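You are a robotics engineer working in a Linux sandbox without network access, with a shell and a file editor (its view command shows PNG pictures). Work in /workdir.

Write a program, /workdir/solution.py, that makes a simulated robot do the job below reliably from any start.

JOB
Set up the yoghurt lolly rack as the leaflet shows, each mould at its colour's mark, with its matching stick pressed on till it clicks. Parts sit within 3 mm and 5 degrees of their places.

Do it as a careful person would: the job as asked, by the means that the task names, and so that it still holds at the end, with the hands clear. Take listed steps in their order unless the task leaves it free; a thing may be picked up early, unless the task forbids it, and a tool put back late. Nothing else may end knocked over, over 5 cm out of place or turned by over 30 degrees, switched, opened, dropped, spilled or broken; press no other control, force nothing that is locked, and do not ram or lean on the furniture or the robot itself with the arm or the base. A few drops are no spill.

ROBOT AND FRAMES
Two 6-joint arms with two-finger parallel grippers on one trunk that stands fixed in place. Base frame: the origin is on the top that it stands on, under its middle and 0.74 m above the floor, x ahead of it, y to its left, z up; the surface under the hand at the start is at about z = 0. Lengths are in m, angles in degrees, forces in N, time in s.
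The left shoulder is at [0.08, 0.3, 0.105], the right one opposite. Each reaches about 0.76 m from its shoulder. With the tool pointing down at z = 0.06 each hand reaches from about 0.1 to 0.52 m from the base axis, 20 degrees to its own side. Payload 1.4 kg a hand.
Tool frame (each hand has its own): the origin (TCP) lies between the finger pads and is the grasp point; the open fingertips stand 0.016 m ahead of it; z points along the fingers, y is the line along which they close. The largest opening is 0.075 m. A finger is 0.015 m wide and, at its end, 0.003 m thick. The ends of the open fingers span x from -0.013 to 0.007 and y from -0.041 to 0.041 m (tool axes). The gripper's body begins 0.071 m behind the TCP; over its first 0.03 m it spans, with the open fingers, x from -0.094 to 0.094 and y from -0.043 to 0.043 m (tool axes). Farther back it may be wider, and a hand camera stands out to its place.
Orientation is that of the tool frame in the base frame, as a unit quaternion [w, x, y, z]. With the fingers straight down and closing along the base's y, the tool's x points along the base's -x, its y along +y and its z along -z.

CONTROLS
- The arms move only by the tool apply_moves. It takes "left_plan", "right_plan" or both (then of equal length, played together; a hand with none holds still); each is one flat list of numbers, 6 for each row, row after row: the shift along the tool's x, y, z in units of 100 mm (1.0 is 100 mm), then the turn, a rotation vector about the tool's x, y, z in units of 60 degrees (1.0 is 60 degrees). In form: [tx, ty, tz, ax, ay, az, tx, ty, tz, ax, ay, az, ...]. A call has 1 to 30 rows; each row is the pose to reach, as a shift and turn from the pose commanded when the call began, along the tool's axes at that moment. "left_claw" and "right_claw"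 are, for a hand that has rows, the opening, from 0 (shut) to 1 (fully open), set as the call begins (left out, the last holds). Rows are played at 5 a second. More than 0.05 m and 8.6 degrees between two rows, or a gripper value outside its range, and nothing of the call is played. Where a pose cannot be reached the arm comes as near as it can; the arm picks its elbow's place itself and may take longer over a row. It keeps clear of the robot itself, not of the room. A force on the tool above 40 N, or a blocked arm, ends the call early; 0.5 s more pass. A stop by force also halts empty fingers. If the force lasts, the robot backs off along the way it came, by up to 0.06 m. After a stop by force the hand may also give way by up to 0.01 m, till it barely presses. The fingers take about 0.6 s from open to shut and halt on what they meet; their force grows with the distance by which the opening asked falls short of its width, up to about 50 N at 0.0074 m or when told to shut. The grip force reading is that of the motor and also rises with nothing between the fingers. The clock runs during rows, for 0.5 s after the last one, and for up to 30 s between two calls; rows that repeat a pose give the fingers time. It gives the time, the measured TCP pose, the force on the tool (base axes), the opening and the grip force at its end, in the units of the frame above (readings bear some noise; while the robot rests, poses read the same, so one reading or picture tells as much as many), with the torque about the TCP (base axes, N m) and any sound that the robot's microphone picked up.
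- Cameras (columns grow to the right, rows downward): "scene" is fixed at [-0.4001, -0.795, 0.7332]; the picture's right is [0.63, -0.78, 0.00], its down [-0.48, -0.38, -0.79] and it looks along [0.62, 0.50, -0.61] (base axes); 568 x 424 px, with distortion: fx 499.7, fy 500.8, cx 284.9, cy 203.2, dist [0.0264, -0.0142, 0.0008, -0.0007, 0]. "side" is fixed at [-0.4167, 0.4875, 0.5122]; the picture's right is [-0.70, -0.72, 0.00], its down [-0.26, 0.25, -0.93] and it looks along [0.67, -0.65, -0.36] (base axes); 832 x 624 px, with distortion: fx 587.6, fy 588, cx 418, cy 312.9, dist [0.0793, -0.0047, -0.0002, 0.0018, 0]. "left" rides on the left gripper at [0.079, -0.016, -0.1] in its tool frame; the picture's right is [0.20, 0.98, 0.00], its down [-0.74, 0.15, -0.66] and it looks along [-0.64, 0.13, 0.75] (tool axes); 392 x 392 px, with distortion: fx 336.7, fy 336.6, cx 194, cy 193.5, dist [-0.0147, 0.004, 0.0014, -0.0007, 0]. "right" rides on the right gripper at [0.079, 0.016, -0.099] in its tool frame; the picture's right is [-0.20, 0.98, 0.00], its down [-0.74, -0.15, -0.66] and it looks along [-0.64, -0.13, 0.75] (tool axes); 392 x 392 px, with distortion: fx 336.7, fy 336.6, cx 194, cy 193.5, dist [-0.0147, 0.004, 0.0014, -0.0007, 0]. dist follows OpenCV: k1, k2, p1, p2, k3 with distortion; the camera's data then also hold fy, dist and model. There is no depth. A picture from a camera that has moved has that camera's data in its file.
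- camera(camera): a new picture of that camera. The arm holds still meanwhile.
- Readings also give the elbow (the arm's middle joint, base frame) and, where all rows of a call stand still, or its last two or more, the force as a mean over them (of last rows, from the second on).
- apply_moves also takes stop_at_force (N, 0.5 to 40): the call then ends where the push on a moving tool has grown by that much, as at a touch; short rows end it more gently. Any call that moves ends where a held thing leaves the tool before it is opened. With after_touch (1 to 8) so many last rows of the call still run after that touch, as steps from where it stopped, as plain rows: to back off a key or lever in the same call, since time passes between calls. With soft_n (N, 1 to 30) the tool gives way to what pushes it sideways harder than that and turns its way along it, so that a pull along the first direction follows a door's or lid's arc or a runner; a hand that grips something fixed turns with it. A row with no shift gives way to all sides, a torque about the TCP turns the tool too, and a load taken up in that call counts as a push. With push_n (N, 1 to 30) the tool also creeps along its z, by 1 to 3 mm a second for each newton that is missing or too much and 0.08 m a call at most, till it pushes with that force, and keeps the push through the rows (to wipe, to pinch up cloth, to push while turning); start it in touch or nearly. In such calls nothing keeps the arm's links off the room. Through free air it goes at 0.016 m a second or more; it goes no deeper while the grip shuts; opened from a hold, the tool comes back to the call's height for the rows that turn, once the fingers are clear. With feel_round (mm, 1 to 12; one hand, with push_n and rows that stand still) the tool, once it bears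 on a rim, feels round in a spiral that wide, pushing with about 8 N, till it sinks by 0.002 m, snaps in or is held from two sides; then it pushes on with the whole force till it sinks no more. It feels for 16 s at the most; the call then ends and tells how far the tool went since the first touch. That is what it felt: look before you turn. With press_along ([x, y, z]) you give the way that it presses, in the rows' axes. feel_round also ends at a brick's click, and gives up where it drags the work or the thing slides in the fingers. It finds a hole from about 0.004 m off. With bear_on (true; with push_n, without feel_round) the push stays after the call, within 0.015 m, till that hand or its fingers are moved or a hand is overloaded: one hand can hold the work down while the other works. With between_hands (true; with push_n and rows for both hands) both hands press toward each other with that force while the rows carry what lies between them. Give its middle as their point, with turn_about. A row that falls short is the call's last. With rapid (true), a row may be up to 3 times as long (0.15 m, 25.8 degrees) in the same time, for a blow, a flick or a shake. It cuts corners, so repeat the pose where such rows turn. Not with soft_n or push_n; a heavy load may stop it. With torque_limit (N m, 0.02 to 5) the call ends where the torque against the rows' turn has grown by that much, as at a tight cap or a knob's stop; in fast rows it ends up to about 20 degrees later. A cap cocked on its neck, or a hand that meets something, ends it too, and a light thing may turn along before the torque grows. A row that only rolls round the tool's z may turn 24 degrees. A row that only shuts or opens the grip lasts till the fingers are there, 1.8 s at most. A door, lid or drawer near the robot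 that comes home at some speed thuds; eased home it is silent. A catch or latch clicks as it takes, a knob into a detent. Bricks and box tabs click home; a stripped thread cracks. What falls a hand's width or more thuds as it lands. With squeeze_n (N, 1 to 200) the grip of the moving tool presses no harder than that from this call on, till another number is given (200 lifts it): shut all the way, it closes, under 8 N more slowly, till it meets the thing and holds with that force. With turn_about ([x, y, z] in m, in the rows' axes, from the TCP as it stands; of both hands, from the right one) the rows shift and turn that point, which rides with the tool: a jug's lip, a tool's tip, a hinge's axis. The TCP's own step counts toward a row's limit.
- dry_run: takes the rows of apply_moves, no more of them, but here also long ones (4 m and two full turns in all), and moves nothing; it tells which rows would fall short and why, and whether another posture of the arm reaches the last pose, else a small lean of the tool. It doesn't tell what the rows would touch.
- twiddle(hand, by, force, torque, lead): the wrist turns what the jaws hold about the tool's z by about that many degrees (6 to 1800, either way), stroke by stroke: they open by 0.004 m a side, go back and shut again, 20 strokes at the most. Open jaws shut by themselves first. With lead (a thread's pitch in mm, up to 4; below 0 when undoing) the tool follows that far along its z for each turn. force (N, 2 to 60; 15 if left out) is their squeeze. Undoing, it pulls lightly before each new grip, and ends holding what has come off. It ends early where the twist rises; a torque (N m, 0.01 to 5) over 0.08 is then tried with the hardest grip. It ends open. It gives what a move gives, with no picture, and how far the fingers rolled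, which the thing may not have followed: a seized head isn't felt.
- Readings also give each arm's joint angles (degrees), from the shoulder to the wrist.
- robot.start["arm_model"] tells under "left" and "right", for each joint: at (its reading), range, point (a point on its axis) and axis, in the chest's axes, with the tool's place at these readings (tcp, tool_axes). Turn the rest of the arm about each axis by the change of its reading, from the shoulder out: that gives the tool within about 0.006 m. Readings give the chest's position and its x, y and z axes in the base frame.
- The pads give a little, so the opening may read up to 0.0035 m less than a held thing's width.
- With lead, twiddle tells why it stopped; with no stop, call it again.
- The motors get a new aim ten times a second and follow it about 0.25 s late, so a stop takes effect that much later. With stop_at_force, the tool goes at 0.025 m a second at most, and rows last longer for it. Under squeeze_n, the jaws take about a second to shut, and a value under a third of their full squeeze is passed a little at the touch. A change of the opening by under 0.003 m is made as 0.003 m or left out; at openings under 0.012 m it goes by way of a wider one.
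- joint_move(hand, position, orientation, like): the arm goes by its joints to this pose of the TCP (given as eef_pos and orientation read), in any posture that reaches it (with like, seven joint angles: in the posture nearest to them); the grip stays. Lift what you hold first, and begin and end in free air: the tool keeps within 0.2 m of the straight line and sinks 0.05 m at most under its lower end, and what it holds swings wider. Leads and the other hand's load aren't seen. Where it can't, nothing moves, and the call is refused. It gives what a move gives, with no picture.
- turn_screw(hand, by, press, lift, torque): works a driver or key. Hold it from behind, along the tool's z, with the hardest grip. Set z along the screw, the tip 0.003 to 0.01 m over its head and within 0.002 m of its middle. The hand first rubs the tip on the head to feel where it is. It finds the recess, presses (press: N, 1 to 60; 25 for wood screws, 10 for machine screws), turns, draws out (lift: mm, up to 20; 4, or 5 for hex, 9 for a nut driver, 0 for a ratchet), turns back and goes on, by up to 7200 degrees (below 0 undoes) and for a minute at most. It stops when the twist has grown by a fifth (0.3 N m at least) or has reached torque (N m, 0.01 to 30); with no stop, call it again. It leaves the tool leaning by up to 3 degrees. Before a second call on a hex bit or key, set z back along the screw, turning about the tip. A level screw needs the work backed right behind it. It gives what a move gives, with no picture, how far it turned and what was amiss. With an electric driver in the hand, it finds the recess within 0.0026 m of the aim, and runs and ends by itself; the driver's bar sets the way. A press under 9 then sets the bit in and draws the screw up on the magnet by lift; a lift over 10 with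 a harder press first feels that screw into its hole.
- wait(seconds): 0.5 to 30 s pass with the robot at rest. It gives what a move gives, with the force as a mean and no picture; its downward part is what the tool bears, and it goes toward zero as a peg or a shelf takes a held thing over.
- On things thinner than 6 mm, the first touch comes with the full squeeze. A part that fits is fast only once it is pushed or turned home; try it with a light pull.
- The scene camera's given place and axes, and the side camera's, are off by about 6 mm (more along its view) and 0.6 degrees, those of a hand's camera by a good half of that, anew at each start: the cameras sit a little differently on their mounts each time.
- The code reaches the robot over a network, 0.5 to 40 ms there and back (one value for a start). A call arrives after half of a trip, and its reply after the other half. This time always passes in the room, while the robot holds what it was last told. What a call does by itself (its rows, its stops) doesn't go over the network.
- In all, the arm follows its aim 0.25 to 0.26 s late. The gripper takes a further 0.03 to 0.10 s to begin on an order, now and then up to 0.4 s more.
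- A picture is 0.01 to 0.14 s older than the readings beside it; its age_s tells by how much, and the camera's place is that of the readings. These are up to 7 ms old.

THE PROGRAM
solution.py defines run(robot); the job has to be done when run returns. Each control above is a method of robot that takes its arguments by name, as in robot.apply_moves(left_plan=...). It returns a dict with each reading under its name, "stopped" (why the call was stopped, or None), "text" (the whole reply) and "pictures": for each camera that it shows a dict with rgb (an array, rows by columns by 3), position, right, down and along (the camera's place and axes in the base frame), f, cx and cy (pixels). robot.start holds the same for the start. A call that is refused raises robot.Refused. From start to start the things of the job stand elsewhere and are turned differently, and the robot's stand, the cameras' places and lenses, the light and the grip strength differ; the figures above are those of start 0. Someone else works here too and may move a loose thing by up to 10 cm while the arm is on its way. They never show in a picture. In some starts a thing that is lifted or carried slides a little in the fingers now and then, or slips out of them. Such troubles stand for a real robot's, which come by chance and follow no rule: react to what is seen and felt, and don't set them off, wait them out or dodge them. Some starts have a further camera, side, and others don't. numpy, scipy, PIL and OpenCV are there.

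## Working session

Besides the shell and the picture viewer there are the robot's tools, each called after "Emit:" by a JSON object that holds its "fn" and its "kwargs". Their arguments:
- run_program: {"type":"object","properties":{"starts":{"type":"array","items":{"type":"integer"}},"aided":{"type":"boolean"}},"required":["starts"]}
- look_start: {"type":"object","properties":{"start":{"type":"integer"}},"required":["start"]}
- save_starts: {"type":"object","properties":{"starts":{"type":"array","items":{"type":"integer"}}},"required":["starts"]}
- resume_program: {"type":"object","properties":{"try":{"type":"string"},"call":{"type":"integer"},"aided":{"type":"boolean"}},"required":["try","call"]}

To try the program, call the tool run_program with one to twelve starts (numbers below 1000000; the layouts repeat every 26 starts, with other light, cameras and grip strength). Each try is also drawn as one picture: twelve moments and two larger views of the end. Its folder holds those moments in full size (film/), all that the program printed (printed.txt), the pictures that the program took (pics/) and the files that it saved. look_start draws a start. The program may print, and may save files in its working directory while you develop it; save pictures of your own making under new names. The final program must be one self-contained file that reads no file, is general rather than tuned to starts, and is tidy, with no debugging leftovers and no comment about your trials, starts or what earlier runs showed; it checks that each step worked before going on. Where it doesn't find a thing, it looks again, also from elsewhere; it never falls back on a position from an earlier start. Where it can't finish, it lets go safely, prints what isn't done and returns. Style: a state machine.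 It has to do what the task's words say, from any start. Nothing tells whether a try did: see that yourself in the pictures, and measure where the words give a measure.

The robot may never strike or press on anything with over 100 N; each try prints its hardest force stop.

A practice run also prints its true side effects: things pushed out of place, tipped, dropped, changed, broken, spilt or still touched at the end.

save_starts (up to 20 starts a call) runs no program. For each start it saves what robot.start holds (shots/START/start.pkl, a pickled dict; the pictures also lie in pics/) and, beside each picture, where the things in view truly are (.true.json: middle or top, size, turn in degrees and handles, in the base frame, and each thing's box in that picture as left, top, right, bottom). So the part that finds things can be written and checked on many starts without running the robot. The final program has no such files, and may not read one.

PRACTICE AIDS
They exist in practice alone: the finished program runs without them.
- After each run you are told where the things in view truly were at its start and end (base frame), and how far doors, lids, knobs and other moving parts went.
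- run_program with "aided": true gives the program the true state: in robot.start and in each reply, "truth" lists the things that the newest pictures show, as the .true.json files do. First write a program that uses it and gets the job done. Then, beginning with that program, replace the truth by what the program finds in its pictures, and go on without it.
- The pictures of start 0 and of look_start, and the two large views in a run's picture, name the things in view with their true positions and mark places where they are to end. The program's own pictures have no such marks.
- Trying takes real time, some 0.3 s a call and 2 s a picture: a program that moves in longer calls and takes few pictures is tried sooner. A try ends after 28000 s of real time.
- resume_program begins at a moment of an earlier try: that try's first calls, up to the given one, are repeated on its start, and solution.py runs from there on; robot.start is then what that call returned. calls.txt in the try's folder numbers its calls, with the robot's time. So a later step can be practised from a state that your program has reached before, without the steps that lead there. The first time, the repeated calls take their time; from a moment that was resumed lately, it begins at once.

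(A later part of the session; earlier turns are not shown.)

```bash
cd /workdir && cat src/30_vision.py
```

```text
# --------------------------------------------------------------------------
# Pictures, and the fitting of a part's edges to one of them.
# --------------------------------------------------------------------------

# Hue from, hue to (degrees) and least saturation, with the table's colour as white.
HUES = {"pink": (-50, -8, 0.24), "orange": (35, 64, 0.22), "yellow": (66, 105, 0.26),
        "brown": (-6, 35, 0.15), "blue": (-155, -100, 0.2), "wood": (34, 62, 0.14)}
CHANNELS = {name: index for index, name in enumerate([*HUES, "light", "dark"])}
TABLE_CHROMA = (0.05, 0.17)
GRIPPER_ROW = 0.83  # the share of a picture's rows that the gripper's body leaves free


def table_colour(image):
    logs = np.log(image + 6)
    plain = np.linalg.norm(logs[..., :2] - logs[..., 1:] - TABLE_CHROMA, axis=-1) < 0.2
    pixels = image[plain & (image[..., 1] > 70)]
    return np.median(pixels[::7], 0) if len(pixels) > 500 else np.array([137, 130, 109])


class View:
    """A picture of a hand's camera, with the state of the arm that took it."""

    def __init__(self, picture, arm, other_arm):
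        self.arm, self.gap, self.sweep, self.other_arm = arm, arm.gap, arm.sweep, other_arm
        self.q = arm.ideal_angles(camera_pose(picture) @ inverse(arm.given_mount))
        self.loads = arm.loads(self.q)
        self.focal = np.array([picture["f"], picture.get("fy", picture["f"])])
        self.centre = np.array([picture["cx"], picture["cy"]])
        self.size = np.array(picture["rgb"].shape[1::-1])
        matrix = np.r_[np.c_[np.diag(self.focal), self.centre], [(0, 0, 1)]]
        maps = cv2.initUndistortRectifyMap(matrix, np.array(picture.get("dist", np.zeros(5)), float),
                                           None, matrix, tuple(map(int, self.size)), cv2.CV_32FC1)
        image = cv2.remap(picture["rgb"].astype(np.float32), *maps, cv2.INTER_CUBIC,
                          borderMode=cv2.BORDER_REPLICATE)
        self.image = cv2.GaussianBlur(np.maximum(image, 0), (0, 0), 0.6)
        self.sightings, self.weight = [], 1.0
        self.refresh()
        self.features = self.measure_features()

    def refresh(self):
        self.pose, self.jacobian = self.arm.camera_jacobian(self.q, self.sweep, self.loads)

    def forget_picture(self):
        self.image = self.features = self.brighter_than_wood = None

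    def measure_features(self):
        """For each channel, how much each pixel belongs to it."""
        image = cv2.GaussianBlur(self.image, (0, 0), 0.5)
        image /= table_colour(image)
        red, green = np.moveaxis(image[..., :2] - image[..., 1:], -1, 0)
        hue, saturation = np.arctan2(green, red) / DEG, np.hypot(red, green) / (image.max(-1) + 0.1)
        maps = [ramp(hue, low - 4, low + 4) * ramp(hue, high + 4, high - 4)
                * ramp(saturation, 0.75 * least, 1.2 * least) for low, high, least in HUES.values()]
        self.brighter_than_wood = np.maximum(ramp(saturation, 0.3, 0.45), ramp(np.hypot(red, green), 0.3, 0.42))
        light = 4 * np.log(self.image.mean(-1) + 10)
        return np.array(maps + [light, -light], np.float32)

    def discount_wood(self, mask):
        """Where wood may show, it takes a stronger colour to count as orange."""
        orange, where = self.features[CHANNELS["orange"]], cv2.dilate(mask, np.ones((9, 9), np.uint8)) > 0
        orange[where] = np.minimum(orange, self.brighter_than_wood)[where]

    def cover_gripper(self):
        covered = np.zeros(self.size[::-1], np.uint8)
        for piece in finger_pieces(self.gap):
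            fill(covered, self.project(apply(inverse(self.arm.mount), piece)))
        self.covered = cv2.dilate(covered, np.ones((7, 7), np.uint8)) > 0
        self.covered[int(GRIPPER_ROW * self.size[1]):] = True

    def project(self, points):
        return points[..., :2] / np.maximum(points[..., 2:], 0.01) * self.focal + self.centre

    def on_level(self, pixel, height):
        """The point at this height above the table that shows at this pixel."""
        ray = self.pose[:3, :3] @ np.r_[(pixel - self.centre) / self.focal, 1]
        return self.pose[:3, 3] + ray * (height - self.pose[2, 3]) / min(ray[2], -0.05)

    def inside(self, pixels):
        return ((pixels > 3) & (pixels < self.size - 4)).all(-1)

    def index(self, pixels):
        pixels = np.clip(pixels + 0.5, 0, self.size - 1).astype(int)
        return pixels[..., 1], pixels[..., 0]

    def shows(self, pixels):
        return self.inside(pixels) & ~self.covered[self.index(pixels)]

    def evidence(self, pixels, normals, channels):
        """How well the picture has an edge at each pixel, from -1 to 1."""
        inner = self.features[(channels, *self.index(pixels - 2 * normals))]
        outer = self.features[(channels, *self.index(pixels + 2 * normals))]
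        return np.clip(inner - outer, -1, 1)

    def find_edges(self, pixels, normals, channels, reach):
        """How far along each normal the edge lies, and whether there is one."""
        steps = np.arange(-reach - 2.5, reach + 2.6, 0.5)
        lines = (pixels[:, None] + steps[:, None] * normals[:, None]).astype(np.float32)
        rows = lines + np.c_[0 * channels, channels * self.size[1]].astype(np.float32)[:, None]
        profile = cv2.remap(self.features.reshape(-1, self.size[0]), rows, None, cv2.INTER_LINEAR)
        sums, middle = np.cumsum(profile, 1), np.arange(5, len(steps) - 5)
        drop = (sums[:, middle - 1] - sums[:, middle - 5] - sums[:, middle + 4] + sums[:, middle]) / 4
        best = (np.sqrt(np.maximum(drop, 0)) * np.exp(-0.4 * (steps[middle] / reach) ** 2)).argmax(1)
        each = np.arange(len(pixels))
        colours = cv2.remap(self.image, lines, None, cv2.INTER_CUBIC)
        slope = np.linalg.norm(np.gradient(colours, axis=1), axis=2)
        around = slope[each[:, None], middle[best, None] + np.arange(-4, 5)]
        peaks = around[:, 1:-1] * (around[:, 1:-1] >= np.maximum(around[:, :-2], around[:, 2:]))
        peak, sharp = peaks.argmax(1), peaks.any(1)
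        before, top, after = (around[each, peak + k] for k in range(3))
        fraction = np.clip((before - after) / np.minimum(before - 2 * top + after, -1e-6), -1, 1)
        found = (drop[each, best] > 0.3) & (around.max(1) > 1.2)
        return steps[middle[best]] + sharp * (0.5 * (peak - 3) + 0.25 * fraction), found


def fill(mask, pixels):
    hull = cv2.convexHull(np.round(np.clip(pixels, -2000, 2000) * 16).astype(np.int32))
    cv2.fillConvexPoly(mask, hull, 1, shift=4)


def shadow(view, pose, pieces, corner=0, scale=1.0, shape=None):
    """The pixels that these pieces cover, in a scaled part of the picture."""
    mask = np.zeros(view.size[::-1] if shape is None else shape, np.uint8)
    for piece in pieces:
        seen = apply(inverse(view.pose) @ pose, piece)
        if seen[:, 2].max() > 0.03 and seen[:, 2].min() > 0:
            fill(mask, (view.project(seen) - corner + 0.5) * scale - 0.5)
    return mask


class Outline:
    """The outer edge of some convex pieces that stand out in one channel."""

    def __init__(self, pieces, channel):
        self.pieces, self.channel = pieces, CHANNELS[channel]
        self.corners = np.vstack(pieces)

    def trace(self, view, pose):
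        """Points of the edge in the part's axes, with normals in the picture and channels."""
        hulls = []
        for piece in self.pieces:
            seen = apply(pose, piece)
            pixels = view.project(seen)
            order = cv2.convexHull(pixels.astype(np.float32), returnPoints=False).ravel()
            sides = np.roll(pixels[order], -1, 0) - pixels[order]
            hulls.append((piece[order], seen[order, 2], pixels[order], sides, unit(sides[:, ::-1] * [1, -1])))
        ends = [np.r_[0, np.cumsum(np.linalg.norm(hull[3], axis=1))] for hull in hulls]
        spacing = max(2.5, sum(end[-1] for end in ends) / 300)
        points, normals = [], []
        for hull, end in zip(hulls, ends):
            corners, depths, pixels, sides, outward = hull
            along = np.arange(spacing / 2, end[-1], spacing)
            side = np.searchsorted(end, along) - 1
            share, following = (along - end[side]) / np.diff(end)[side], (side + 1) % len(corners)
            beside = pixels[side] + share[:, None] * sides[side] + 1.5 * outward[side]
            free = np.ones(len(side), bool)
            for other in hulls:
                if other is not hull:
                    free &= (beside @ other[4].T - (other[2] * other[4]).sum(1)).max(1) > 0.5
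            share = share * depths[side] / (share * depths[side] + (1 - share) * depths[following])
            points.append((corners[side] + share[:, None] * (corners[following] - corners[side]))[free])
            normals.append(outward[side][free])
        points = np.vstack(points)
        return points, np.vstack(normals), np.full(len(points), self.channel)


class Drawing:
    """Level edges of a part. An edge above a wall moves to its foot where the wall shows."""

    def __init__(self, edges):
        edges = np.vstack(edges)
        self.corners, self.outward = edges[:, :3], edges[:, 3:6]
        self.walls, self.channels = edges[:, 6], edges[:, 7].astype(int)

    def trace(self, view, pose):
        eye = inverse(pose)[:3, 3]
        points = self.corners.copy()
        points[:, 2] -= self.walls * (((eye - points) * self.outward).sum(1) > 0)
        pixels = view.project(apply(pose, points))
        along = view.project(apply(pose, points + 1e-4 * self.outward[:, [1, 0, 2]] * [1, -1, 0])) - pixels
        return points, unit(along[:, ::-1] * [1, -1]), self.channels


class MouldOutline(Outline):
    """A mould's outline and, from above, the inner edge of its rim."""

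    def __init__(self, colour):
        super().__init__(PIECES["mould"], colour)
        self.rim = Drawing([edge_loop(43.6, 22.4, 4.9, (0, 0, 84.6), "light", True, spacing=2.5)])

    def trace(self, view, pose):
        edges = [super().trace(view, pose)]
        if unit(inverse(pose)[:3, 3] - (0, 0, MOULD_HEIGHT))[Z] > 0.65:
            edges.append(self.rim.trace(view, pose))
        return [np.concatenate(parts) for parts in zip(*edges)]


def edge_loop(length, width, radius, centre, channel, hole=False, wall=0.0, spacing=4.0):
    """Rows of a Drawing round a rectangle; the channel is strong on the side of the material."""
    corners = ring(length, width, radius, 0, 5) / MM
    sides = np.roll(corners, -1, 0) - corners
    ends = np.r_[0, np.cumsum(np.linalg.norm(sides, axis=1))]
    along = np.arange(spacing / 2, ends[-1], spacing)
    side = np.searchsorted(ends, along) - 1
    direction = unit(sides[side])
    points = (corners[side] + (along - ends[side])[:, None] * direction + centre) * MM
    outward = direction[:, [1, 0, 2]] * [1, -1, 0] * (-1 if hole else 1)
    return np.c_[points, outward, np.full((len(side), 2), (wall * MM, CHANNELS[channel]))]


def plate_drawing():
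    rim = edge_loop(374, 57.8, 0, (0, 0, 8), "light", spacing=6)
    edges = [rim[(rim[:, 4] < 0.5) | (np.abs(rim[:, 0]) > 160 * MM)]]
    edges += [edge_loop(9.1, 9.1, 4.55, (x, 0, 8), "light", True, spacing=3) for x in (-174, 174)]
    for index, colour in enumerate(COLOURS):
        x = (index - 2) * PITCH / MM
        mark = edge_loop(52, 11.8, 0, (x, 21.65, 8), colour, spacing=3)
        edges += [edge_loop(45.8, 25.7, 5, (x, 0, 8), "light", True), mark[mark[:, 4] < 0.5]]
    return Drawing(edges)


def base_drawing():
    top, wall = 14, 14 - POCKET_FLOOR / MM
    return Drawing([edge_loop(320, 40, 0, (0, 0, top), "dark", wall=wall, spacing=6)] + [
        edge_loop(41, 22.2, 5, (k * PITCH / MM, 0, top), "dark", True, wall) for k in range(-2, 3)])


def model_of(kind, colour):
    if colour:
        return MouldOutline(colour) if kind == "mould" else Outline(PIECES[kind], colour)
    if kind == "block":
        return Outline([np.vstack([ring(150, 190, 0, z, 1) for z in (0, 56)])], "wood")
    if kind == "leaflet":
        return Outline([apply(SHEET, ring(420, 297, 0, 0, 1))], "light")
    return {"plate": plate_drawing, "base": base_drawing, "rest": lambda: None}[kind]()


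def pixel_motion(view, pose, points):
    """How the pixels of these points move with a twist of the part (points x 2 x 6)."""
    seen = apply(pose, points)
    depth = np.maximum(seen[:, 2, None, None], 0.01)
    slopes = (pose[:2, :3] - seen[:, :2, None] / depth * pose[2, :3]) * view.focal[:, None] / depth
    return np.concatenate([cross(points[:, None], slopes), slopes], -1)


class Fit:
    """A model's pose in a camera's axes, fitted from a guess with this covariance.

    `count` of its edge points should show (`showing` is their share of all), and
    `share` of those do; `root` weighs a twist away from the fitted pose. No edge is
    expected behind the `blockers`, nor against the pixels that are `alike` in colour.
    """

    def __init__(self, view, model, guess, covariance, blockers=None, alike=None):
        self.view, self.model, self.blockers, self.alike = view, model, blockers, alike
        self.guess, self.pose, self.covariance = guess, guess, covariance
        self.count, self.share, self.showing, self.surprise = 0, 0.0, 0.0, 0.0
        if self.trace():
            reach = self.search()
            for reach in [r for r in (9, 6) if r <= reach] + [4, 3, 2, 2]:
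                if not self.step(reach):
                    break

    def trace(self):
        view, corners = self.view, apply(self.pose, self.model.corners)
        pixels = view.project(corners[corners[:, 2] > 0.03])
        if not len(pixels) or (pixels.max(0) < 0).any() or (pixels.min(0) > view.size).any():
            return False
        points, normals, channels = self.model.trace(view, self.pose)
        pixels = view.project(apply(self.pose, points))
        shown = view.inside(pixels) & (apply(self.pose, points)[:, 2] > 0.03)
        if self.blockers is not None:
            shown &= view.shows(pixels + 2 * normals) & view.shows(pixels - 2 * normals)
            shown &= ~self.blockers.hide(view.pose[:3, 3], apply(view.pose @ self.pose, points))
            shown &= self.alike[view.index(pixels + 3 * normals)] == 0
        else:
            shown &= pixels[:, 1] < 0.75 * view.size[1]
        self.count, self.showing, self.share = shown.sum(), shown.sum() / max(len(shown), 1), 0.0
        self.pixels, self.normals, self.channels = pixels[shown], normals[shown], channels[shown]
        self.motion = pixel_motion(view, self.pose, points[shown])
        return self.count >= 16

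    def search(self):
        """Slides the edges over the picture; returns how far off they may still be."""
        every = slice(None, None, max(1, self.count // 70))
        pixels, normals, channels = self.pixels[every], self.normals[every], self.channels[every]
        motion, mean = self.motion[every], self.motion.mean(0)
        doubt = mean @ self.covariance @ mean.T + np.eye(2)
        gain = self.covariance @ mean.T @ np.linalg.inv(doubt)
        twists = np.random.default_rng(0).normal(size=(14, 6)) @ np.linalg.cholesky(self.covariance).T
        twists -= twists @ (gain @ mean).T
        warp = np.sqrt(np.mean(np.einsum("nij,kj,ni->kn", motion, twists, normals) ** 2))
        radius = min(3 * np.sqrt(np.linalg.eigvalsh(doubt)[1]), 56)
        if radius > 5:
            steps = np.arange(-radius, radius + 1, max(2, radius / 18))
            slides = np.stack(np.meshgrid(steps, steps), -1).reshape(-1, 2)
            penalty = 0.01 * (slides @ np.linalg.inv(doubt) * slides).sum(1)
            best = -np.inf
            for twist in [np.zeros(6), *twists][:15 if warp > 2.5 else 1]:
                slid = pixels + motion @ twist + slides[:, None]
                found = self.view.evidence(slid, normals, channels) * self.view.inside(slid)
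                scores = found.mean(1) - penalty
                if scores.max() > best:
                    best = scores.max()
                    self.pose = self.guess @ from_twist(twist + gain @ slides[scores.argmax()])
        return 3 * warp + 3

    def step(self, reach):
        if not self.trace():
            return False
        offsets, found = self.view.find_edges(self.pixels, self.normals, self.channels, reach)
        slopes = np.einsum("nij,ni->nj", self.motion, self.normals)
        moved, prior = to_twist(inverse(self.guess) @ self.pose), np.linalg.inv(self.covariance)
        noise = 0.17 * reach * np.sqrt(max(1, found.sum() / 25))
        twist = np.zeros(6)
        for _ in range(3):
            weights = found / noise / np.sqrt(1 + ((offsets - slopes @ twist) / (reach / 3)) ** 2)
            rows = slopes * weights[:, None]
            twist = np.linalg.solve(rows.T @ rows + prior, rows.T @ (offsets * weights) - prior @ moved)
        left = offsets - slopes @ twist
        self.pose = self.pose @ from_twist(twist)
        self.share = np.mean(found & (np.abs(left) < 1.0))
        self.surprise = np.sqrt((moved + twist) @ prior @ (moved + twist))
        self.root = np.linalg.qr(np.c_[rows, -left * weights], mode="r")[:6]
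        return True

    def good(self, share=0.55):
        return self.share >= share and self.surprise < 5

    def absent(self):
        return self.count >= 30 and self.showing > 0.4 and self.share < 0.3

    def room_pose(self):
        return self.view.pose @ self.pose
```

```bash
cd /workdir && cat src/40_world.py src/45_search.py
```

```text
# --------------------------------------------------------------------------
# What is known of the room. The arms' errors and the places of the things are
# adjusted together, so that they explain all pictures taken so far.
# --------------------------------------------------------------------------

LEVEL = spread((0.1, 0.1, 30), (50, 50, 0.2))  # how well a resting place is known, in room axes
ROUGHLY_LEVEL = spread((4, 4, 30), (50, 50, 2))
PICTURE_NOISE = spread(0.12, 0.4)  # of an arm's pose, beyond its modelled errors
FIT_NOISE = spread(0.12, 0.15)
NUDGE = spread(0.5, 0.8)  # what a thing may have moved by unnoticed
JUST_PUT = spread((2, 2, 3), (2, 2, 3))
PUSHED = spread((4, 4, 6), (6, 6, 4))
# How well a grip is known, in the tool's axes: once seen, just taken, and after a slip.
HOLDS = (spread(0.15, 0.15), spread((0.8, 1.5, 0.8), (0.8, 0.5, 0.8)), spread((5, 10, 5), (6, 1, 7)))
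PICTURES_KEPT = 18


class Place:
    """Where a thing rests for a while. Its twists are in room axes, about its origin."""

    def __init__(self, pose, doubt):
        self.pose, self.first_guess, self.doubt = pose, pose, doubt
        self.columns = None

    def drift(self):
        turned = to_twist(self.pose @ inverse(self.first_guess))[:3]
        return np.r_[turned, self.pose[:3, 3] - self.first_guess[:3, 3]]


class Thing:
    def __init__(self, kind, colour=None):
        self.kind, self.colour = kind, colour
        self.name = f"{colour} {kind}" if colour else kind
        self.model = model_of(kind, colour)
        self.place = None  # while it rests somewhere known
        self.holder = self.grasp = None  # while it is held: the arm, and the grasp that it took
        self.grip = None  # its pose in the tool's axes
        self.fit = None  # the latest good one
        self.lost = False  # a picture should have shown it at its place, and did not
        self.fitted = False  # it sits where it belongs

    @property
    def pose(self):
        return self.holder.pose() @ self.grip if self.holder else self.place.pose

    @property
    def missing(self):
        return not self.holder and (self.lost or not self.place)

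    def shown_in(self, view):
        return self.fit is not None and self.fit.view is view

    def seen_in(self, view):
        """Its pose as this view shows it, or else as all views do."""
        return self.fit.room_pose() if self.shown_in(view) else self.pose

    def boxes(self, pose=None):
        pose = self.pose if pose is None else pose
        return [(pose @ part, half, radius) for part, half, radius in BOXES[self.kind]]


class World:
    def __init__(self, start):
        self.arms = [Arm(side, start) for side in ("left", "right")]
        self.plate, self.base, self.rest, self.block, self.leaflet = (
            Thing(kind) for kind in ("plate", "base", "rest", "block", "leaflet"))
        self.moulds = [Thing("mould", colour) for colour in COLOURS]
        self.sticks = [Thing("stick", colour) for colour in COLOURS]
        self.things = [self.plate, self.base, self.rest, self.block, self.leaflet,
                       *self.moulds, *self.sticks]
        for index, arm in enumerate(self.arms):
            arm.columns = np.arange(ERROR_COUNT) + index * ERROR_COUNT
        self.views, self.places = [], []
        self.covariance = np.diag(np.tile(ERROR_SPREAD, 2) ** 2)

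    def put(self, thing, pose, doubt, fit=None):
        """Gives a thing a new place, near this pose and as the fit shows it."""
        thing.place, thing.fit, thing.lost = Place(pose, doubt), None, False
        thing.place.columns = len(self.covariance) + np.arange(6)
        self.places.append(thing.place)
        self.covariance = np.pad(self.covariance, (0, 6))
        self.covariance[-6:, -6:] = np.diag(np.minimum(doubt, spread(4, 5)) ** 2)
        if fit:
            thing.place.pose, thing.fit = fit.room_pose(), fit
            self.record(fit, thing.place)
            self.adjust(2)

    def other(self, arm):
        return self.arms[arm is self.arms[0]]

    def take(self, thing, arm, grasp, grip):
        arm.held, thing.holder, thing.grasp, thing.place = thing, arm, grasp, None
        thing.grip, thing.fit, thing.fitted = grip, None, False

    def let_go(self, thing, pose):
        thing.holder.held, thing.holder = None, None
        self.put(thing, pose, JUST_PUT)

    def aim_error(self, view):
        """How far off the direction of a view may be."""
        slopes, columns = view.jacobian[:3], view.arm.columns
        return np.sqrt(np.trace(slopes @ self.covariance[np.ix_(columns, columns)] @ slopes.T))

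    def on_table(self, points):
        depth = apply(inverse(self.leaflet.pose), points)[..., 1] if self.leaflet.place else 0
        return (depth < 0.22) & (depth > -0.65) & self.within_reach(points[..., :2], 0.85)

    def within_reach(self, spots, reach):
        return np.min([np.linalg.norm(spots - arm.foot[:2, 3], axis=-1) for arm in self.arms], 0) < reach

    def boxes(self, but=(), mover=None):
        """The room's furniture, the robot's stand, and all things at rest."""
        boxes = STAND + [(arm.foot @ pose, half, radius) for arm in self.arms if arm is not mover
                         for pose, half, radius in FOOT]
        return boxes + [part for thing in self.things if thing.place and thing not in but
                        for part in thing.boxes()]

    def blockers(self, view, thing):
        but = (thing, self.rest, self.base) if thing is self.plate else (thing,)
        held = view.arm.held.boxes() if view.arm.held not in (None, thing) else []
        return Boxes(self.boxes(but) + held + view.other_arm)

    def slopes(self, view, pose):
        """How a pose in the view changes with the camera's twist and with that of its place."""
        return -adjoint(inverse(pose) @ view.pose), adjoint(inverse(rotation_of(pose)))

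    def fit_at(self, view, thing, pose, doubt=None):
        """Fits a thing at its place or, given a doubt, at a pose that is only supposed."""
        by_camera, by_place = self.slopes(view, pose)
        slopes, columns = by_camera @ view.jacobian, view.arm.columns
        if doubt is None:
            slopes, columns, doubt = np.c_[slopes, by_place], np.r_[columns, thing.place.columns], NUDGE
        covariance = (slopes @ self.covariance[np.ix_(columns, columns)] @ slopes.T
                      + by_camera * PICTURE_NOISE ** 2 @ by_camera.T + by_place * doubt ** 2 @ by_place.T)
        return Fit(view, thing.model, inverse(view.pose) @ pose, covariance,
                   self.blockers(view, thing), self.coloured(view, thing.colour, thing))

    def coloured(self, view, colour, but=None):
        """The pixels in which the known things of a colour should show."""
        mask = np.zeros(view.size[::-1], np.uint8)
        for thing in self.things:
            if colour and thing is not but and (thing.holder or thing.place and not thing.lost):
                pieces = MARKS[colour] if thing is self.plate else PIECES[thing.kind] if thing.colour == colour else []
                mask |= shadow(view, thing.pose, pieces) if pieces else 0
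        return mask

    def sight_held(self, view, thing):
        """Fits the thing in the hand that took the picture, supposing no more slip than it takes."""
        guess, slopes = inverse(view.arm.mount) @ thing.grip, adjoint(inverse(thing.grip))
        surroundings = self.blockers(view, thing), self.coloured(view, thing.colour, thing)
        fits = [Fit(view, thing.model, guess, slopes * doubt ** 2 @ slopes.T, *surroundings)
                for doubt in HOLDS[thing.fit is None:]]
        least = max(0.5, max(fit.share for fit in fits) - 0.12)
        fit = next((fit for fit in fits if fit.good(least)), fits[-1])
        thing.lost = all(fit.absent() for fit in fits)
        if fit.good(least):
            thing.fit, thing.grip = fit, view.arm.mount @ fit.pose
        return fit

    def add_view(self, picture, arm):
        view = View(picture, arm, self.other(arm).boxes())
        earlier = [other for other in self.views if other.arm is arm and abs(other.gap - view.gap) < 0.02]
        self.views.append(view)
        for old in self.views[:-PICTURES_KEPT]:
            old.forget_picture()
        if arm.held is None and len(earlier) < 4:
            columns, slopes = arm.columns[MOUNT], adjoint(arm.mount)
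            covariance = slopes @ self.covariance[np.ix_(columns, columns)] @ slopes.T
            fit = Fit(view, Outline(finger_pieces(view.gap), "dark"), inverse(arm.mount),
                      covariance + np.diag(spread(0.3, 0.5) ** 2))
            if fit.good(0.45):
                self.record(fit, None)
                self.adjust()
        view.cover_gripper()
        self.mask_wood(view)
        return view

    def mask_wood(self, view):
        for thing in (self.block, self.rest):
            if thing.place:
                view.discount_wood(shadow(view, shift(), [corners_of(part) for part in thing.boxes()]))

    def record(self, fit, place):
        """Keeps a fit of the thing at this place, or of the fingers, for the adjustment."""
        noise = FIT_NOISE * (1 if place else 3)
        blur = np.eye(6) + fit.root[:, :6] * noise ** 2 @ fit.root[:, :6].T
        root = np.linalg.solve(np.linalg.cholesky(blur), fit.root)
        fit.view.sightings.append((place, inverse(fit.pose), root))
        fit.view.weight = None

    def sight(self, view, thing):
        """Looks for a thing at its place; returns the fit, good or not."""
        fit = self.fit_at(view, thing, thing.place.pose)
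        if fit.good() and not any(place is thing.place for place, _, _ in view.sightings):
            self.record(fit, thing.place)
            thing.fit, thing.lost = fit, False
        return fit

    def update(self, view):
        """Fits the things that a new view should show."""
        if view.arm.held:
            self.sight_held(view, view.arm.held)
        for thing in self.things:
            if thing.place and thing.model:
                fit = self.sight(view, thing)
                if fit.good() and self.aim_error(view) > 0.7 * DEG:
                    self.adjust(2)
                elif not fit.good(0.7) and not self.follow(view, thing, fit):
                    thing.lost |= fit.absent()
        if view.sightings:
            self.adjust()

    def follow(self, view, thing, fit):
        """Moves a thing to where a close view shows it far better than at its place."""
        if fit.count < 50 or fit.pose[2, 3] > 0.35 or thing is self.leaflet or self.aim_error(view) > 0.4 * DEG:
            return False
        on_the_level = thing.place.doubt is LEVEL or not thing.colour
        doubt = LEVEL if on_the_level else PUSHED
        wider = self.fit_at(view, thing, thing.pose, np.minimum(doubt, PUSHED))
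        better = wider.good(max(0.75, fit.share + 0.25 if fit.surprise < 5 else 0)) and wider.count >= 50
        if better:
            view.sightings = [sighting for sighting in view.sightings if sighting[0] is not thing.place]
            self.put(thing, thing.pose, doubt, wider)
        return better

    def equations(self, view):
        """A view's whitened misfits, their slopes, and the unknowns that these belong to."""
        count = len(view.sightings)
        misfits, slopes = np.zeros(6 * count), np.zeros((6 * count, ERROR_COUNT + 6 * count))
        shared, columns = np.zeros((6 * count, 6)), [view.arm.columns]
        for index, (place, back, root) in enumerate(view.sightings):
            rows = slice(6 * index, 6 * index + 6)
            if place:
                by_camera, by_place = self.slopes(view, place.pose)
                pose, shared[rows] = inverse(view.pose) @ place.pose, root[:, :6] @ by_camera
                slopes[rows, :ERROR_COUNT] = shared[rows] @ view.jacobian
                slopes[rows, ERROR_COUNT + rows.start:][:, :6] = root[:, :6] @ by_place
            else:
                pose = inverse(view.arm.mount)
                slopes[rows, MOUNT] = -root[:, :6] @ adjoint(view.arm.mount)
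            columns.append(place.columns if place else np.full(6, -1))
            misfits[rows] = root @ np.r_[to_twist(back @ pose), 1]
        whiten = np.linalg.inv(np.linalg.cholesky(np.eye(6 * count) + shared * PICTURE_NOISE ** 2 @ shared.T))
        columns = np.concatenate(columns)
        return whiten @ misfits, whiten @ slopes[:, columns >= 0], columns[columns >= 0]

    def adjust(self, rounds=1):
        doubts = np.concatenate([ERROR_SPREAD] * 2 + [place.doubt for place in self.places])
        for _ in range(rounds):
            drifts = [arm.errors - USUAL_ERRORS for arm in self.arms] + [p.drift() for p in self.places]
            normal, gradient = np.diag(doubts ** -2.0), np.concatenate(drifts) / doubts ** 2
            for view in self.views:
                if view.sightings:
                    misfits, slopes, columns = self.equations(view)
                    view.weight = 1 / (1 + np.mean(misfits ** 2) / 4) if view.weight else 1.0
                    normal[np.ix_(columns, columns)] += view.weight * slopes.T @ slopes
                    gradient[columns] += view.weight * slopes.T @ misfits
            self.covariance = np.linalg.inv(normal)
            step = -self.covariance @ gradient
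            for arm in self.arms:
                arm.set_errors(arm.errors + step[arm.columns])
            for place in self.places:
                place.pose = shift(*place.pose[:3, 3]) @ from_twist(step[place.columns]) @ rotation_of(place.pose)
            for view in self.views:
                view.refresh()


# --------------------------------------------------------------------------
# Finding things whose place is unknown: rough guesses, then fits in all views.
# --------------------------------------------------------------------------

def resting(kind, rotation, support=0.0):
    """A part turned this way with its lowest point on a support, its middle over the origin."""
    corners = apply(rotation, np.vstack(PIECES[kind]))
    x, y, _ = (corners.max(0) + corners.min(0)) / 2
    return shift(-x, -y, support - corners[:, 2].min()) @ rotation


# How a part may rest: its pose, the span of headings that differ, and how surely it does so.
RESTS = {
    "mould": [(shift(), 180, LEVEL), (resting("mould", turn(X, 92.6 * DEG)), 360, ROUGHLY_LEVEL),
              (resting("mould", turn(Y, 93.7 * DEG)), 360, ROUGHLY_LEVEL)],
    "stick": [(shift(z=BLOCK_HEIGHT + PLUG_DEPTH), 180, ROUGHLY_LEVEL)] + [
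        (resting("stick", turn(X, tilt * DEG)), 360, ROUGHLY_LEVEL) for tilt in (74, 90, 112)],
}


def blobs(mask, least):
    count, labels, stats, centres = cv2.connectedComponentsWithStats(mask.astype(np.uint8))
    order = sorted(range(1, count), key=lambda index: -stats[index, 4])[:8]
    return [(labels == index, centres[index]) for index in order if stats[index, 4] >= least]


def colour_mask(view, colour):
    return (view.features[CHANNELS[colour]] > 0.5) & ~view.covered


def plate_guesses(view, height):
    """Poses of the plate that put its colour marks on patches of their colours."""
    marks = [(index - 2, view.on_level(centre, height + PLATE_THICKNESS))
             for index, colour in enumerate(COLOURS) for _, centre in blobs(colour_mask(view, colour), 20)]
    guesses = []
    for (i, first), (j, second) in itertools.combinations(marks, 2):
        if i < j and abs(np.linalg.norm(second - first) / ((j - i) * PITCH) - 1) < 0.25:
            x, y, _ = (first + second) / 2
            pose = flat(x, y, np.arctan2(*(second - first)[1::-1]), height) @ shift(-(i + j) / 2 * PITCH, -0.0216)
            support = {k for k, point in marks
                       if np.linalg.norm(apply(pose, (k * PITCH, 0.0216, PLATE_THICKNESS)) - point) < 0.016}
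            guesses.append((len(support) + (j - i) / 10, pose))
    return distinct([pose for _, pose in sorted(guesses, key=lambda guess: -guess[0])], 3)


def distinct(poses, count):
    chosen = []
    for pose in poses:
        if all(np.any(np.greater(difference(pose, other), (0.025, 0.3))) for other in chosen):
            chosen.append(pose)
            if len(chosen) == count:
                break
    return chosen


def probes(kind):
    """Pairs of points of which the first is stronger than the second in the thing's channel."""
    if kind == "base":
        pairs = [((x, 0, 12), other) for x in (-96, -32, 32, 96)
                 for other in ((x - 32, 0, 10), (x + 32, 0, 10), (x, 33, 7), (x, -33, 7))]
        return np.array(pairs) * MM, "dark"
    length, width = (150, 190) if kind == "block" else (420, 297)
    edge = edge_loop(length, width, 0, (0, 0, 0), "wood", spacing=(length + width) / 9)
    pairs = edge[:, None, :3] + edge[:, None, 3:6] * [[-0.012], [0.012]]
    if kind == "block":
        return np.vstack([pairs, pairs + [0, 0, BLOCK_HEIGHT]]), "wood"
    return apply(SHEET, pairs), "light"


def sweep_guesses(kind, views, spots, headings, known):
    """The poses on the table at which the views together agree best with the thing's probes."""
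    pairs, channel = probes(kind)
    scores = np.zeros((len(headings), len(spots)), np.float32)
    for view in views:
        back = inverse(view.pose)
        seen = apply(back, np.c_[spots, np.zeros(len(spots))]).astype(np.float32)
        near = (np.abs(view.project(seen) - view.centre) < 0.8 * view.size).all(1) & (seen[:, 2] > 0.05)
        if not near.any():
            continue
        hidden = view.covered | (shadow(view, shift(), known) > 0)
        feature = np.where(hidden, np.nan, view.features[CHANNELS[channel]])
        camera = np.c_[np.diag(view.focal), view.centre]
        camera = np.r_[camera, [(0, 0, 1)]].astype(np.float32)
        for row, angle in zip(scores, headings):
            offsets = (apply(turn(Z, angle), pairs.reshape(-1, 3)) @ back[:3, :3].T).astype(np.float32)
            x, y, depth = (camera @ seen[near].T)[..., None] + (camera @ offsets.T)[:, None]
            depth = np.maximum(depth, np.float32(0.01))
            values = cv2.remap(feature, x / depth, y / depth, cv2.INTER_NEAREST, borderValue=np.nan)
            steps = cv2.patchNaNs(values[:, ::2] - values[:, 1::2], 0)
            row[near] += np.clip(steps, -0.8, 0.8).sum(1)
    best = np.unravel_index(np.argsort(-scores, axis=None)[:400], scores.shape)
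    return distinct([flat(*spots[spot], headings[angle]) for angle, spot in zip(*best)], 4)


def grid(frame, xs, ys, step):
    x, y = np.meshgrid(np.arange(*xs, step), np.arange(*ys, step))
    return apply(frame, np.c_[x.ravel(), y.ravel(), 0 * x.ravel()])[:, :2]


def patch_guesses(view, kind, patch, centre):
    """Resting poses whose outline covers a coloured patch best, with the overlap and the doubt."""
    depth = np.linalg.norm(view.on_level(centre, 0.04) - view.pose[:3, 3])
    half = 0.075 / depth * view.focal[0]
    corner, scale = centre - half, 28 / half
    warp = np.array([[scale, 0, (0.5 - corner[0]) * scale - 0.5], [0, scale, (0.5 - corner[1]) * scale - 0.5]])
    target, shown = (cv2.warpAffine(mask.astype(np.float32), warp, (56, 56)) for mask in (patch, ~view.covered))
    aim = np.argwhere(target > 0.5).mean(0)[::-1] if (target > 0.5).any() else np.zeros(2)
    guesses = []
    for rest, span, doubt in RESTS[kind]:
        upright = kind == "stick" and rest[2, 2] > 0.9
        pieces = PIECES[kind][::3] if upright else PIECES[kind]
        height = apply(rest, np.vstack(pieces))[:, 2].mean()
        found = []
        for angle in np.arange(0, span, 15) * DEG:
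            pixel = centre
            for _ in range(3):
                pose = flat(*view.on_level(pixel, height)[:2], angle) @ rest
                drawn = shadow(view, pose, pieces, corner, scale, target.shape) * shown
                moments = cv2.moments(drawn)
                miss = aim - np.array([moments["m10"], moments["m01"]]) / max(moments["m00"], 1)
                if moments["m00"] < 1 or np.abs(miss).max() < 0.7:
                    break
                pixel = pixel + miss / scale
            found.append((np.minimum(drawn, target).sum() / np.maximum(drawn, target).sum(), pose, doubt))
        guesses += sorted(found, key=lambda guess: -guess[0])[:2]
    return guesses


class Finder:
    """Searches a set of views, all taken since anything was last moved."""

    def __init__(self, world, views):
        self.world, self.views = world, views[-PICTURES_KEPT:]

    def merit(self, thing, pose, doubt, source=None):
        """Refines a guess; returns how well the views bear it out, and the best fit."""
        rough = np.minimum(doubt, spread(7, 7))
        fits = [self.world.fit_at(view, thing, pose, rough) for view in ([source] if source else self.views)]
        first = max(fits, key=lambda fit: fit.count * fit.share ** 2)
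        if not first.good(0.5):
            return 0, first
        pose = first.room_pose()
        fits = [first] + [self.world.fit_at(view, thing, pose, np.minimum(doubt, spread(3, 2)))
                          for view in self.views if view is not first.view]
        return sum(min(fit.count, 100) * fit.showing * (fit.share - 0.55) for fit in fits), first

    def accept(self, guesses):
        """Puts a thing at the best of the guesses (thing, pose, doubt, source), if one is good."""
        rated = [(*self.merit(*guess), guess) for guess in guesses]
        merit, fit, guess = max(rated, key=lambda rating: rating[0], default=(0, None, None))
        if merit > 12:
            self.world.put(*guess[:3], fit)
            self.survey([guess[0]])
        return merit > 12

    def survey(self, things):
        """Fits these things in every view, and adjusts."""
        for view in self.views:
            rough = self.world.aim_error(view) > 0.7 * DEG
            if any([self.world.sight(view, thing).good() for thing in things if thing.place]) and rough:
                self.world.adjust(2)
        self.world.adjust(2)

    def plate(self):
        world, plate = self.world, self.world.plate
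        heights = (PLATE_ON_REST, 0, PLATE_ON_POSTS) if world.rest.place else (PLATE_ON_REST,)
        fits = [(world.fit_at(view, plate, pose, np.minimum(LEVEL, spread(3, 3))), height)
                for view in self.views for height in heights for pose in plate_guesses(view, height)]
        fits = [(fit, height) for fit, height in fits if fit.good(0.7) and fit.count > 100]
        if fits:
            best, height = max(fits, key=lambda pair: pair[0].count * pair[0].share ** 3)
            pose = best.room_pose()
            world.put(plate, flat(*pose[:2, 3], heading(pose), height), LEVEL, best)
            self.survey([plate])
            if not world.rest.place:
                world.put(world.rest, shift(z=-height) @ plate.pose, LEVEL)

    def large(self, thing):
        """The base, the block or the leaflet, which stand round the plate."""
        frame = self.world.rest.pose
        if thing.kind == "leaflet":
            spots = grid(frame, (-0.25, 0.25), (0.02, 0.3), 0.01)
            headings = heading(frame) + np.arange(-24, 25, 2) * DEG
        elif thing.kind == "base":
            spots, headings = grid(frame, (-0.3, 0.3), (-0.4, 0.1), 0.008), np.arange(0, 180, 4) * DEG
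        else:
            spots, headings = grid(frame, (-0.7, 0.7), (-0.5, 0.3), 0.012), np.arange(0, 180, 8) * DEG
        others = [other for other in (self.world.plate, self.world.leaflet) if other.place]
        known = [apply(other.pose, other.model.corners) for other in others]
        room = Boxes([part for other in others for part in other.boxes()])
        spots = spots[room.distances(np.c_[spots, np.full(len(spots), 0.015)]).min(0) > 0.035]
        poses = sweep_guesses(thing.kind, self.views, spots, headings, known)
        self.accept([(thing, pose, LEVEL) for pose in poses])

    def patches(self, colour):
        """Patches of a colour that are large enough for a part and not yet explained, largest first."""
        world, found = self.world, []
        for view in self.views:
            world.mask_wood(view)
            explained = cv2.dilate(world.coloured(view, colour), np.ones((7, 7), np.uint8))
            mask = colour_mask(view, colour) & (explained == 0)
            mask = cv2.morphologyEx(mask.astype(np.uint8), cv2.MORPH_CLOSE, np.ones((3, 3), np.uint8))
            for patch, centre in blobs(mask, 60):
                spot = view.on_level(centre, 0.04)
                area = patch.sum() * np.sum((spot - view.pose[:3, 3]) ** 2) / view.focal.prod()
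                if 450e-6 < area < 8000e-6 and world.on_table(spot) and not self.printed(view, patch):
                    rim = cv2.dilate(patch.astype(np.uint8), np.ones((3, 3), np.uint8)).astype(bool) & ~patch
                    whole = view.shows(np.argwhere(rim)[:, ::-1]).mean()
                    found.append((np.sqrt(patch.sum()) * whole ** 4, view, patch, centre))
        return [patch[1:] for patch in sorted(found, key=lambda patch: -patch[0])]

    def printed(self, view, patch):
        leaflet = self.world.leaflet
        return leaflet.place and shadow(view, leaflet.pose, leaflet.model.pieces)[patch].mean() > 0.95

    def small(self, colour):
        """The mould and the stick of a colour, if the views do not show them at their places."""
        wanted = [thing for thing in self.world.things if thing.colour == colour and not thing.holder
                  and (thing.missing or not thing.fitted and not any(map(thing.shown_in, self.views)))]
        for view, patch, centre in self.patches(colour)[:6] if wanted else ():
            guesses = sorted([(*guess, thing) for thing in wanted
                              for guess in patch_guesses(view, thing.kind, patch, centre)], key=lambda guess: -guess[0])
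            guesses = [(thing, pose, doubt, view) for overlap, pose, doubt, thing in guesses[:5]
                       if overlap > max(0.45 if thing.missing else 0.6, guesses[0][0] - 0.15)]
            if self.accept(guesses):
                return self.small(colour)

    def everything(self):
        world = self.world
        if world.plate.missing:
            self.plate()
        if world.rest.place:
            for thing in (world.leaflet, world.base, world.block):
                if thing.missing:
                    self.large(thing)
            for colour in COLOURS:
                self.small(colour)
```

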